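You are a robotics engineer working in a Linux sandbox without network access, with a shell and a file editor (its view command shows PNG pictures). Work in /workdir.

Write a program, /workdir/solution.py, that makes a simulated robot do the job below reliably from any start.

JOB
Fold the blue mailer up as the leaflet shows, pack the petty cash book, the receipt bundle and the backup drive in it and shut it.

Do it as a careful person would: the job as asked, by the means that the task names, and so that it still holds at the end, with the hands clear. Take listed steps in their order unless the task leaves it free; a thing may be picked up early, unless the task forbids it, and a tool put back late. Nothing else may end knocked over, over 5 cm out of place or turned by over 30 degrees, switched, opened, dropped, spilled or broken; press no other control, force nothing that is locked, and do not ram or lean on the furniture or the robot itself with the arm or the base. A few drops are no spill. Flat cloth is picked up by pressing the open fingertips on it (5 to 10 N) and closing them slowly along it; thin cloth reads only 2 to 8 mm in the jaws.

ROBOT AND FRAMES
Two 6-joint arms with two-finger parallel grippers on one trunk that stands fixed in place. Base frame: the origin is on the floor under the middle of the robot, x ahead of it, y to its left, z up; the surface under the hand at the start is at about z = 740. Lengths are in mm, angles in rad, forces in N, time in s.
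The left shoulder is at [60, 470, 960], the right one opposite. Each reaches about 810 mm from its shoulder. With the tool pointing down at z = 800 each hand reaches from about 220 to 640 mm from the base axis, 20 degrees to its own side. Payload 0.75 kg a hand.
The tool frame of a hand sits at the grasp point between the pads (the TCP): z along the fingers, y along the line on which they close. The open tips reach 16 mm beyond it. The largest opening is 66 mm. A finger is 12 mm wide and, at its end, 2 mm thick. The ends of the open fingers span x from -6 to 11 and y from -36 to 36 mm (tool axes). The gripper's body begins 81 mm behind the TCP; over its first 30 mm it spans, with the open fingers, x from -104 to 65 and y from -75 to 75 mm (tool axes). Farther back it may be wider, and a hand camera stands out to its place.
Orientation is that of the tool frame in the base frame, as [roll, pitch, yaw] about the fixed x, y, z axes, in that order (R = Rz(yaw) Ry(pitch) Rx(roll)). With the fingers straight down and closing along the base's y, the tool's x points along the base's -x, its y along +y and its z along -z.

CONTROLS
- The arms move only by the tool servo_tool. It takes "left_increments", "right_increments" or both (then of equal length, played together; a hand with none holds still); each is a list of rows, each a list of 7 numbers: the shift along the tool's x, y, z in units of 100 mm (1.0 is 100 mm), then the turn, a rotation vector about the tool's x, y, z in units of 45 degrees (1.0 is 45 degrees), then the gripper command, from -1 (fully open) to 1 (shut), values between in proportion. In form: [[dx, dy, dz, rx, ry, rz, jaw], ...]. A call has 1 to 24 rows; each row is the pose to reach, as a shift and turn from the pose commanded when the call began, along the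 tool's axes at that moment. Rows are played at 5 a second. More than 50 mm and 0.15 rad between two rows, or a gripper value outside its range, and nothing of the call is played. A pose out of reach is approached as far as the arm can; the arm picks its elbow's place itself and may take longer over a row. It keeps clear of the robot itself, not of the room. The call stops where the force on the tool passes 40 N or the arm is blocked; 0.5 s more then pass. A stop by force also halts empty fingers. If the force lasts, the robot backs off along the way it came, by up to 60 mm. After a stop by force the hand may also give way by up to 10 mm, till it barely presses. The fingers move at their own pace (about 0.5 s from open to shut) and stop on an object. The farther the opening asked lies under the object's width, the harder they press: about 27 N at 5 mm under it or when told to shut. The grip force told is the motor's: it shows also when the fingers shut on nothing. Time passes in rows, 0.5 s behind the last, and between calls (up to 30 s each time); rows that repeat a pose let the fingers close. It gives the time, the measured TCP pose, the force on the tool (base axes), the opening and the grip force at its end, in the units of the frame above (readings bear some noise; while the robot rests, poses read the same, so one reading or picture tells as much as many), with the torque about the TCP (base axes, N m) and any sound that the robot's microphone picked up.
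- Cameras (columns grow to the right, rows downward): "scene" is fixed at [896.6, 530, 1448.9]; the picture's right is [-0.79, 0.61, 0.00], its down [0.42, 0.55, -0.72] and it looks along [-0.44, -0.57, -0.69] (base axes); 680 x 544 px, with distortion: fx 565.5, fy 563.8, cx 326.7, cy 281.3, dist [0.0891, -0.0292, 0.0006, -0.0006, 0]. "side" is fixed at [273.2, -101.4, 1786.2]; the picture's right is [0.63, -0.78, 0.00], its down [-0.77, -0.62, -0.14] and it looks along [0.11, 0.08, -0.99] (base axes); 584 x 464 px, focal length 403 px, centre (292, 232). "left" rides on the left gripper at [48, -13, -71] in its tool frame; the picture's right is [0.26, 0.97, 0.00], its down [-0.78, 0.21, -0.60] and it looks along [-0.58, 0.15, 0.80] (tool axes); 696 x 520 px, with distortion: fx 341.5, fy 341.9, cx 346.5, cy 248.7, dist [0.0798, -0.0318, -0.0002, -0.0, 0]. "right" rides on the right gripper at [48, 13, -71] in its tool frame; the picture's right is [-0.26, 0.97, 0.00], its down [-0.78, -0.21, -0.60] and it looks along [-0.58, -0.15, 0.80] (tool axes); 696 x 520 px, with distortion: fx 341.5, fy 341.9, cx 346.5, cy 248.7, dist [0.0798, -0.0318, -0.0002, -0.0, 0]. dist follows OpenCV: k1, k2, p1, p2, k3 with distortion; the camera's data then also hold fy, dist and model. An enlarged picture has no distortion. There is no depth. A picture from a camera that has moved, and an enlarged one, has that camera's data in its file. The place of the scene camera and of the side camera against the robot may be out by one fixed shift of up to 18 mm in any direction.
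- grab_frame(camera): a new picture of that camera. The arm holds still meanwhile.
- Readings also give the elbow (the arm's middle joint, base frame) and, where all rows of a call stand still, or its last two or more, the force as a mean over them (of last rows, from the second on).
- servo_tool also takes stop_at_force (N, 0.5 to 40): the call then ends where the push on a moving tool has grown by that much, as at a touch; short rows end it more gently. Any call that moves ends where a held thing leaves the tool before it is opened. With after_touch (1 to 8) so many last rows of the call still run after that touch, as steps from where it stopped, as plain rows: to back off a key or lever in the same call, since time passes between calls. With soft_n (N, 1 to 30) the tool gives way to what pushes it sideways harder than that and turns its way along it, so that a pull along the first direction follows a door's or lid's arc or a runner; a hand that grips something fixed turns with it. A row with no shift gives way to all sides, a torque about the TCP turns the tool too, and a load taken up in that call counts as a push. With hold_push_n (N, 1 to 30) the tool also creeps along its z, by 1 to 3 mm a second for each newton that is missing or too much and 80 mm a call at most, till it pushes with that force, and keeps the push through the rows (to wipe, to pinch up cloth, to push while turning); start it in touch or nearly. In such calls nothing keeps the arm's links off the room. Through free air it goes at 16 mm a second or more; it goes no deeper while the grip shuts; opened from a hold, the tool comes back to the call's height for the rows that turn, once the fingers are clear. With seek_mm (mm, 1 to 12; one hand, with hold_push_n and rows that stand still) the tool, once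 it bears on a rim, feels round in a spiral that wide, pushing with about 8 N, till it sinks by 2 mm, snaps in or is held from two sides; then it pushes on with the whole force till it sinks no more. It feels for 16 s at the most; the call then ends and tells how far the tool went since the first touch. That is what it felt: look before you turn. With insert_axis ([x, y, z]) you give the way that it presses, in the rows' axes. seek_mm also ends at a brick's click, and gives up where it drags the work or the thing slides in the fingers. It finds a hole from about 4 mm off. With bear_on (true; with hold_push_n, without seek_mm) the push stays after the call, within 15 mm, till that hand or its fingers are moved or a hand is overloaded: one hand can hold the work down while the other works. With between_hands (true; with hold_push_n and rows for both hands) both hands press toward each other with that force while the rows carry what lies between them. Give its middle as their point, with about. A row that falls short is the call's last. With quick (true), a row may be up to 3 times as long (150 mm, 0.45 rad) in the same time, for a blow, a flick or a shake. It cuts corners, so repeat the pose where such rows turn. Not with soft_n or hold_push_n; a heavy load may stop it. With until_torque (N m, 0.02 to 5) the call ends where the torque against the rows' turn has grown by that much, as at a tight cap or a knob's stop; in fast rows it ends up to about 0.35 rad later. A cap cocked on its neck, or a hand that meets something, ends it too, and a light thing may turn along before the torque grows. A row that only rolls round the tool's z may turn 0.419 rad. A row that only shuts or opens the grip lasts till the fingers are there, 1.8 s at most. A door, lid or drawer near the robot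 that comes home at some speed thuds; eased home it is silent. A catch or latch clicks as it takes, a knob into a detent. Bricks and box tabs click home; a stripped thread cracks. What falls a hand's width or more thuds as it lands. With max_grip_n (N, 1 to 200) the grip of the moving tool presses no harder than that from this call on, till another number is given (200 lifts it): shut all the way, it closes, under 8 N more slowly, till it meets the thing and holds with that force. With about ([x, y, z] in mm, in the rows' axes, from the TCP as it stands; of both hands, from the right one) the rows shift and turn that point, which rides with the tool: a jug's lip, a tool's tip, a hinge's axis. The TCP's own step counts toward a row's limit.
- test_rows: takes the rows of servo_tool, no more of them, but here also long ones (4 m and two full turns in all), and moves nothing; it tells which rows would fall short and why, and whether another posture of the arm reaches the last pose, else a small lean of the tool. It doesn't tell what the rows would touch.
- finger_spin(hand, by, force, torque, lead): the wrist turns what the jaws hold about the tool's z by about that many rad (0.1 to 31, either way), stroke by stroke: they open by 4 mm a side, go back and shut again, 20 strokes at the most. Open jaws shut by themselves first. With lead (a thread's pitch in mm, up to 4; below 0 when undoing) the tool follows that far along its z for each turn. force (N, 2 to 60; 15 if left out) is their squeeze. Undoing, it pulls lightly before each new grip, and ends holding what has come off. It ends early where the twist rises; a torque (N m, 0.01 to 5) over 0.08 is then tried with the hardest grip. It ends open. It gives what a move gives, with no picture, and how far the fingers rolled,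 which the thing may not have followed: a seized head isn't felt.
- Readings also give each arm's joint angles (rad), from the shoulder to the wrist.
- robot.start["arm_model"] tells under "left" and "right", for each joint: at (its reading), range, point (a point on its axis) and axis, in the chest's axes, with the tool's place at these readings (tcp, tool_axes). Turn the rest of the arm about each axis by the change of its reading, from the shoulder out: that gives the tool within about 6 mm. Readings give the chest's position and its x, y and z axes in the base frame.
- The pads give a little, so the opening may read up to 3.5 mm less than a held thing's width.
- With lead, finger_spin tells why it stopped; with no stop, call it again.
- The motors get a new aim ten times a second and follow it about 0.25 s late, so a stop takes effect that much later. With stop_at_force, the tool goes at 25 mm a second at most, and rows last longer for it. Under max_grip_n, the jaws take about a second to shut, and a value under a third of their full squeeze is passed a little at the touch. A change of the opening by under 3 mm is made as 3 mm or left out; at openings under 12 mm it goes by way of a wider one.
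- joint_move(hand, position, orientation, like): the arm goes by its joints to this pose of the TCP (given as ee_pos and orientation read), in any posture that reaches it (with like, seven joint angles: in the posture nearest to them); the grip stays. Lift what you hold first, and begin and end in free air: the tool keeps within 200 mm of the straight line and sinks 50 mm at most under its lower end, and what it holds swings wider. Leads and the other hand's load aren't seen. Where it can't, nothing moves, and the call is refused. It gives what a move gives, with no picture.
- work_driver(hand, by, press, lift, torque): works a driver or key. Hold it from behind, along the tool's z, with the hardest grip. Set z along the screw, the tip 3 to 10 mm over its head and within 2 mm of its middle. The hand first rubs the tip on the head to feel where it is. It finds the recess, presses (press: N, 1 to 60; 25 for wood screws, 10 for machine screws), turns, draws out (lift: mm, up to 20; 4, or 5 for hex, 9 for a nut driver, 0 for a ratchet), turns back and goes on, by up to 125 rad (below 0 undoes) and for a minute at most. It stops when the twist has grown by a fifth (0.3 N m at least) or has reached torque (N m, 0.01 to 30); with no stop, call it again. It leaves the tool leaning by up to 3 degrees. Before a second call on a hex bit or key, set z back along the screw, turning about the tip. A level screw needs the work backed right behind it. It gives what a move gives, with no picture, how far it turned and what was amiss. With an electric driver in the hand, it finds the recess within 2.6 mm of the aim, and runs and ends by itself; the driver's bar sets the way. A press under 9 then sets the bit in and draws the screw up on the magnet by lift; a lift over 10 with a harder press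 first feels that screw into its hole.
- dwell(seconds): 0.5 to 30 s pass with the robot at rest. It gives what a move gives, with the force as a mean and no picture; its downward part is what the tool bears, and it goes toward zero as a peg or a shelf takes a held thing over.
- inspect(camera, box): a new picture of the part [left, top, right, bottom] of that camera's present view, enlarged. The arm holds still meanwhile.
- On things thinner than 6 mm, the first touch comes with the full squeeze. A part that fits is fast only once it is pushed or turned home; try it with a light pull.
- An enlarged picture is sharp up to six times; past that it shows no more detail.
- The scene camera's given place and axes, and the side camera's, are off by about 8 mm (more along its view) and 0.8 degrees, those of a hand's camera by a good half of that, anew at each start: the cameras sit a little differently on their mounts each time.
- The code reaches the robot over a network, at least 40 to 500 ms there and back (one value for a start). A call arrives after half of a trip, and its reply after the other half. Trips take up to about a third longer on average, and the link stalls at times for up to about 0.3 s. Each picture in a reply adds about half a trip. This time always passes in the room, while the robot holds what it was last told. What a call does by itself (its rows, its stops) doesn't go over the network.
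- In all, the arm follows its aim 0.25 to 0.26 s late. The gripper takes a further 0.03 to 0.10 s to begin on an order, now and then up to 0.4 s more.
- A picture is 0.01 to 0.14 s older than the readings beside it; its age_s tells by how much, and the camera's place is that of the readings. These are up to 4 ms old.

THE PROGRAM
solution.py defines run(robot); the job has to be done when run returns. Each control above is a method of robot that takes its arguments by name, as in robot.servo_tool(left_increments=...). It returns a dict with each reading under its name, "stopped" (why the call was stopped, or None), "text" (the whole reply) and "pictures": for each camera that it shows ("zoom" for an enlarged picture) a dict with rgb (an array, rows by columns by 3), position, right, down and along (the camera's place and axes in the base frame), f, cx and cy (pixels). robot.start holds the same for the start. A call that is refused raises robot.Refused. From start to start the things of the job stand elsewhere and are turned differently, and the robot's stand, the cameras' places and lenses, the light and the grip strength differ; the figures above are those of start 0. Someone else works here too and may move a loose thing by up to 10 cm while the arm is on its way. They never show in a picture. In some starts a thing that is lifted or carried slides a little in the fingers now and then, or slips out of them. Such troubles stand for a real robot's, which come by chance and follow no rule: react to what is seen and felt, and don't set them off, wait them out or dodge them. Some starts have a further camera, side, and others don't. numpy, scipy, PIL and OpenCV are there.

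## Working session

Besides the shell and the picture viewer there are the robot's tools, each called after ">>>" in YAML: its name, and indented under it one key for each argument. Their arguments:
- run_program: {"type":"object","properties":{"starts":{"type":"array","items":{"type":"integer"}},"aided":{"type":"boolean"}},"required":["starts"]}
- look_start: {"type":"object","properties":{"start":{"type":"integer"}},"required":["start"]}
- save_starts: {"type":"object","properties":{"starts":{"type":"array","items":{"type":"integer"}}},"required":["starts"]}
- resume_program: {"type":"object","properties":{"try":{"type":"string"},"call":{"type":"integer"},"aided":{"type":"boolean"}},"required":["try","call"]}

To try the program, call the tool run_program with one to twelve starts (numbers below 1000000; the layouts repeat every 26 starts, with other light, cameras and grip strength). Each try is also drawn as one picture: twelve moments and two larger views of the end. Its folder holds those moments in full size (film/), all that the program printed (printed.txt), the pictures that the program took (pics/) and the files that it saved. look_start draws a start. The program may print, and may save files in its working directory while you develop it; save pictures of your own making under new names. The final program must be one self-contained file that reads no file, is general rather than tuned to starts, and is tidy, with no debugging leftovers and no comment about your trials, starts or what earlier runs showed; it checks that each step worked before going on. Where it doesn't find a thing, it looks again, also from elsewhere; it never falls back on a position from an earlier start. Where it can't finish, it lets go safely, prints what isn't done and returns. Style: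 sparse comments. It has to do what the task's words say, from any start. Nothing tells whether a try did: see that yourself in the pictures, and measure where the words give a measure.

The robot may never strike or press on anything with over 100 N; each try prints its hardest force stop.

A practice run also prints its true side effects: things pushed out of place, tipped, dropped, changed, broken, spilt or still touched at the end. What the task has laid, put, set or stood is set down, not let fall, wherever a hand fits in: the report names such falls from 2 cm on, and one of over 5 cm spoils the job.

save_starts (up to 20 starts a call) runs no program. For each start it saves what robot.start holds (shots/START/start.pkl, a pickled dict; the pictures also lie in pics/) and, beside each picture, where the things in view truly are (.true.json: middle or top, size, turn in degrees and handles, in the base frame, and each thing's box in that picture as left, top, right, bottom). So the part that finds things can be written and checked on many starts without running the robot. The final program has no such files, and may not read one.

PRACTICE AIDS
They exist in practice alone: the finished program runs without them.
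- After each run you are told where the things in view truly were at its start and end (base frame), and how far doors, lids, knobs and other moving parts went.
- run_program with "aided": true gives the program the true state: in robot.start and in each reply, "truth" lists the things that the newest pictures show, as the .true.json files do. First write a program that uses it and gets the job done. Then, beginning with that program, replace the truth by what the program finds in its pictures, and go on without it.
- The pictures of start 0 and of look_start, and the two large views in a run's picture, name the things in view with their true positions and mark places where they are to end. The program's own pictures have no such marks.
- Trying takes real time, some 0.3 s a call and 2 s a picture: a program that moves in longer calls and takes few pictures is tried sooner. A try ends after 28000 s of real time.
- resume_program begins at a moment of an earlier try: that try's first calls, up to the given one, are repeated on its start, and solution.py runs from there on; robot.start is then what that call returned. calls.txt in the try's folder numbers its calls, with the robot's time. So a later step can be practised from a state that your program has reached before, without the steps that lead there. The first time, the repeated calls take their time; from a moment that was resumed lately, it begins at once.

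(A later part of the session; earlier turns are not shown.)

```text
truly, at the start (base frame, mm): blue mailer middle [295.0, 22.0, 741.0], turned -63.0 degrees; petty cash book middle [562.0, -191.0, 748.0], turned 52.0 degrees; blue mailer inside top [299.0, 24.0, 743.0], turned -63.0 degrees; receipt bundle middle [398.0, -339.0, 748.0], turned -172.0 degrees; backup drive middle [611.0, 273.0, 748.0], turned 147.0 degrees; blue mailer left lid wing middle [417.0, 224.0, 741.0], turned to 0.0 degrees (shut 90.0, open 0.0); blue mailer left back ear middle [322.0, 188.0, 741.0], turned to 0.0 degrees (shut 90.0, open 0.0); blue mailer back wall middle [385.0, 69.0, 741.0], turned to -0.0 degrees (shut 90.0, open 0.0); blue mailer lid middle [473.0, 114.0, 741.0], turned to 0.0 degrees (shut 90.0, open 0.0); blue mailer left outer wall middle [229.0, 149.0, 741.0], turned to 0.0 degrees (shut 90.0, open 0.0); blue mailer tuck flap middle [558.0, 159.0, 741.0], turned to -0.0 degrees (shut 90.0, open 0.0); blue mailer right inner wall middle [396.0, -172.0, 741.0], turned to 0.0 degrees (shut 90.0, open 0.0); blue mailer right wall top middle [379.0, -139.0, 741.0], turned to 0.0 degrees (shut 90.0, open 0.0); blue mailer left wall top middle [212.0, 182.0, 741.0], turned to 0.0 degrees (shut 90.0, open 0.0); blue mailer right outer wall middle [361.0, -105.0, 741.0], turned to 0.0 degrees (shut 90.0, open 0.0); blue mailer right front ear middle [269.0, -144.0, 741.0], turned to -0.0 degrees (shut 90.0, open 0.0)
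truly, at the end (base frame, mm): blue mailer middle [405.0, -1.0, 741.0], turned -92.0 degrees; petty cash book middle [437.0, -454.0, 748.0], turned 33.0 degrees; blue mailer inside top [409.0, -1.0, 743.0], turned -92.0 degrees; receipt bundle middle [284.0, -456.0, 748.0], turned 175.0 degrees; backup drive middle [445.0, 477.0, 748.0], turned 161.0 degrees; blue mailer left lid wing middle [476.0, 118.0, 877.0], turned to 15.6 degrees (shut 90.0, open 0.0); blue mailer lid middle [478.0, -4.0, 875.0], turned to 0.4 degrees (shut 90.0, open 0.0); blue mailer left front ear middle [373.0, 108.0, 775.0], turned to 84.0 degrees (shut 90.0, open 0.0); blue mailer left back ear middle [448.0, 104.0, 776.0], turned to 86.2 degrees (shut 90.0, open 0.0); blue mailer tuck flap middle [482.0, -4.0, 971.0], turned to 1.1 degrees (shut 90.0, open 0.0); blue mailer front wall middle [338.0, 2.0, 776.0], turned to 89.3 degrees (shut 90.0, open 0.0); blue mailer back wall middle [474.0, -4.0, 776.0], turned to 86.9 degrees (shut 90.0, open 0.0); blue mailer left outer wall middle [411.0, 142.0, 742.0], turned to 0.2 degrees (shut 90.0, open 0.0); blue mailer left wall top middle [413.0, 180.0, 742.0], turned to 0.7 degrees (shut 90.0, open 0.0); blue mailer right inner wall middle [400.0, -121.0, 811.0], turned to 77.5 degrees (shut 90.0, open 0.0); blue mailer right lid wing middle [473.0, -127.0, 876.0], turned to 1.3 degrees (shut 90.0, open 0.0)
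truly, parts that move: blue mailer left lid wing turns from 90 (shut) to 0 (open) degrees: 0 at the start, 0 to 42.2 on the way, 15.6 at the end; blue mailer left back ear turns from 90 (shut) to 0 (open) degrees: 0 at the start, -41.5 to 147.8 on the way, 86.2 at the end; blue mailer back wall turns from 90 (shut) to 0 (open) degrees: -0 at the start, -0 to 151.6 on the way, 86.9 at the end; blue mailer lid turns from 90 (shut) to 0 (open) degrees: 0 at the start, 0 to 10 on the way, 0.4 at the end; blue mailer left outer wall turns from 90 (shut) to 0 (open) degrees: 0 at the start, -0.1 to 0.9 on the way, 0.2 at the end; blue mailer tuck flap turns from 90 (shut) to 0 (open) degrees: -0 at the start, -0 to 1.3 on the way, 1.1 at the end; blue mailer right inner wall turns from 90 (shut) to 0 (open) degrees: 0 at the start, 0 to 138.8 on the way, 77.5 at the end; blue mailer right wall top turns from 90 (shut) to 0 (open) degrees: 0 at the start, 0 to 64.8 on the way, 36 at the end
Trouble with rolling a side wall in: stopped in row 1 (left hand): the force on the tool passed its limit at 40 N (the readings are from after the stop); the commanded pose is now the measured one
FAIL rolling the right side in t=939 Failed rolling a side wall in did not succeed <lambda>:1804 fold_side:1601 see_to:1895 see_to:1169

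start 28: the program ran to its end; ended at 1159 s after 703 calls; force stops 0; side effects: none; picture: runs/051_start28/film.png
truly, at the start (base frame, mm): blue mailer middle [264.0, 54.0, 741.0], turned -69.0 degrees; petty cash book middle [600.0, -235.0, 748.0], turned 26.0 degrees; blue mailer inside top [268.0, 55.0, 743.0], turned -69.0 degrees; receipt bundle middle [402.0, -329.0, 748.0], turned -112.0 degrees; backup drive middle [633.0, 212.0, 748.0], turned -52.0 degrees; blue mailer back wall middle [358.0, 91.0, 741.0], turned to -0.0 degrees (shut 90.0, open 0.0); blue mailer left back ear middle [308.0, 216.0, 741.0], turned to 0.0 degrees (shut 90.0, open 0.0); blue mailer lid middle [451.0, 126.0, 741.0], turned to 0.0 degrees (shut 90.0, open 0.0); blue mailer left outer wall middle [212.0, 187.0, 741.0], turned to 0.0 degrees (shut 90.0, open 0.0); blue mailer left lid wing middle [407.0, 242.0, 741.0], turned to 0.0 degrees (shut 90.0, open 0.0); blue mailer right inner wall middle [343.0, -149.0, 741.0], turned to 0.0 degrees (shut 90.0, open 0.0); blue mailer left wall top middle [198.0, 223.0, 741.0], turned to 0.0 degrees (shut 90.0, open 0.0); blue mailer right wall top middle [329.0, -115.0, 741.0], turned to 0.0 degrees (shut 90.0, open 0.0); blue mailer right outer wall middle [316.0, -79.0, 741.0], turned to 0.0 degrees (shut 90.0, open 0.0); blue mailer right back ear middle [406.0, -36.0, 741.0], turned to 0.0 degrees (shut 90.0, open 0.0); blue mailer right front ear middle [220.0, -108.0, 741.0], turned to -0.0 degrees (shut 90.0, open 0.0)
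truly, at the end (base frame, mm): blue mailer middle [400.0, 1.0, 741.0], turned -95.0 degrees; petty cash book middle [389.0, -12.0, 751.0], turned -3.0 degrees; blue mailer inside top [404.0, 0.0, 743.0], turned -95.0 degrees; receipt bundle middle [389.0, -12.0, 766.0], turned 175.0 degrees; backup drive middle [386.0, 4.0, 781.0], turned -4.0 degrees; blue mailer left wall top middle [409.0, 105.0, 810.0], turned to 93.6 degrees (shut 90.0, open 0.0); blue mailer right wall top middle [391.0, -104.0, 810.0], turned to 92.4 degrees (shut 90.0, open 0.0); blue mailer right front ear middle [355.0, -101.0, 775.0], turned to 89.6 degrees (shut 90.0, open 0.0); blue mailer left lid wing middle [408.0, 96.0, 782.0], turned to 93.0 degrees (shut 90.0, open 0.0); blue mailer left outer wall middle [409.0, 109.0, 776.0], turned to 89.6 degrees (shut 90.0, open 0.0); blue mailer left inner wall middle [408.0, 102.0, 776.0], turned to 85.8 degrees (shut 90.0, open 0.0); blue mailer right lid wing middle [392.0, -95.0, 782.0], turned to 92.6 degrees (shut 90.0, open 0.0); blue mailer right outer wall middle [391.0, -108.0, 776.0], turned to 89.6 degrees (shut 90.0, open 0.0); blue mailer right inner wall middle [392.0, -101.0, 776.0], turned to 87.0 degrees (shut 90.0, open 0.0); blue mailer left back ear middle [444.0, 102.0, 774.0], turned to 89.6 degrees (shut 90.0, open 0.0); blue mailer right back ear middle [427.0, -107.0, 774.0], turned to 89.6 degrees (shut 90.0, open 0.0)
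truly, parts that move: blue mailer back wall turns from 90 (shut) to 0 (open) degrees: -0 at the start, -0 to 152.5 on the way, 91.1 at the end; blue mailer left back ear turns from 90 (shut) to 0 (open) degrees: 0 at the start, -44.8 to 147.8 on the way, 89.6 at the end; blue mailer lid turns from 90 (shut) to 0 (open) degrees: 0 at the start, -2.1 to 91 on the way, 90.9 at the end; blue mailer left outer wall turns from 90 (shut) to 0 (open) degrees: 0 at the start, -0.5 to 90.4 on the way, 89.6 at the end; blue mailer left lid wing turns from 90 (shut) to 0 (open) degrees: 0 at the start, -18.1 to 156.7 on the way, 93 at the end; blue mailer right inner wall turns from 90 (shut) to 0 (open) degrees: 0 at the start, 0 to 113.1 on the way, 87 at the end; blue mailer left wall top turns from 90 (shut) to 0 (open) degrees: 0 at the start, 0 to 99.7 on the way, 93.6 at the end; blue mailer right wall top turns from 90 (shut) to 0 (open) degrees: 0 at the start, 0 to 98.2 on the way, 92.4 at the end
DONE t=1158 helped 0
```

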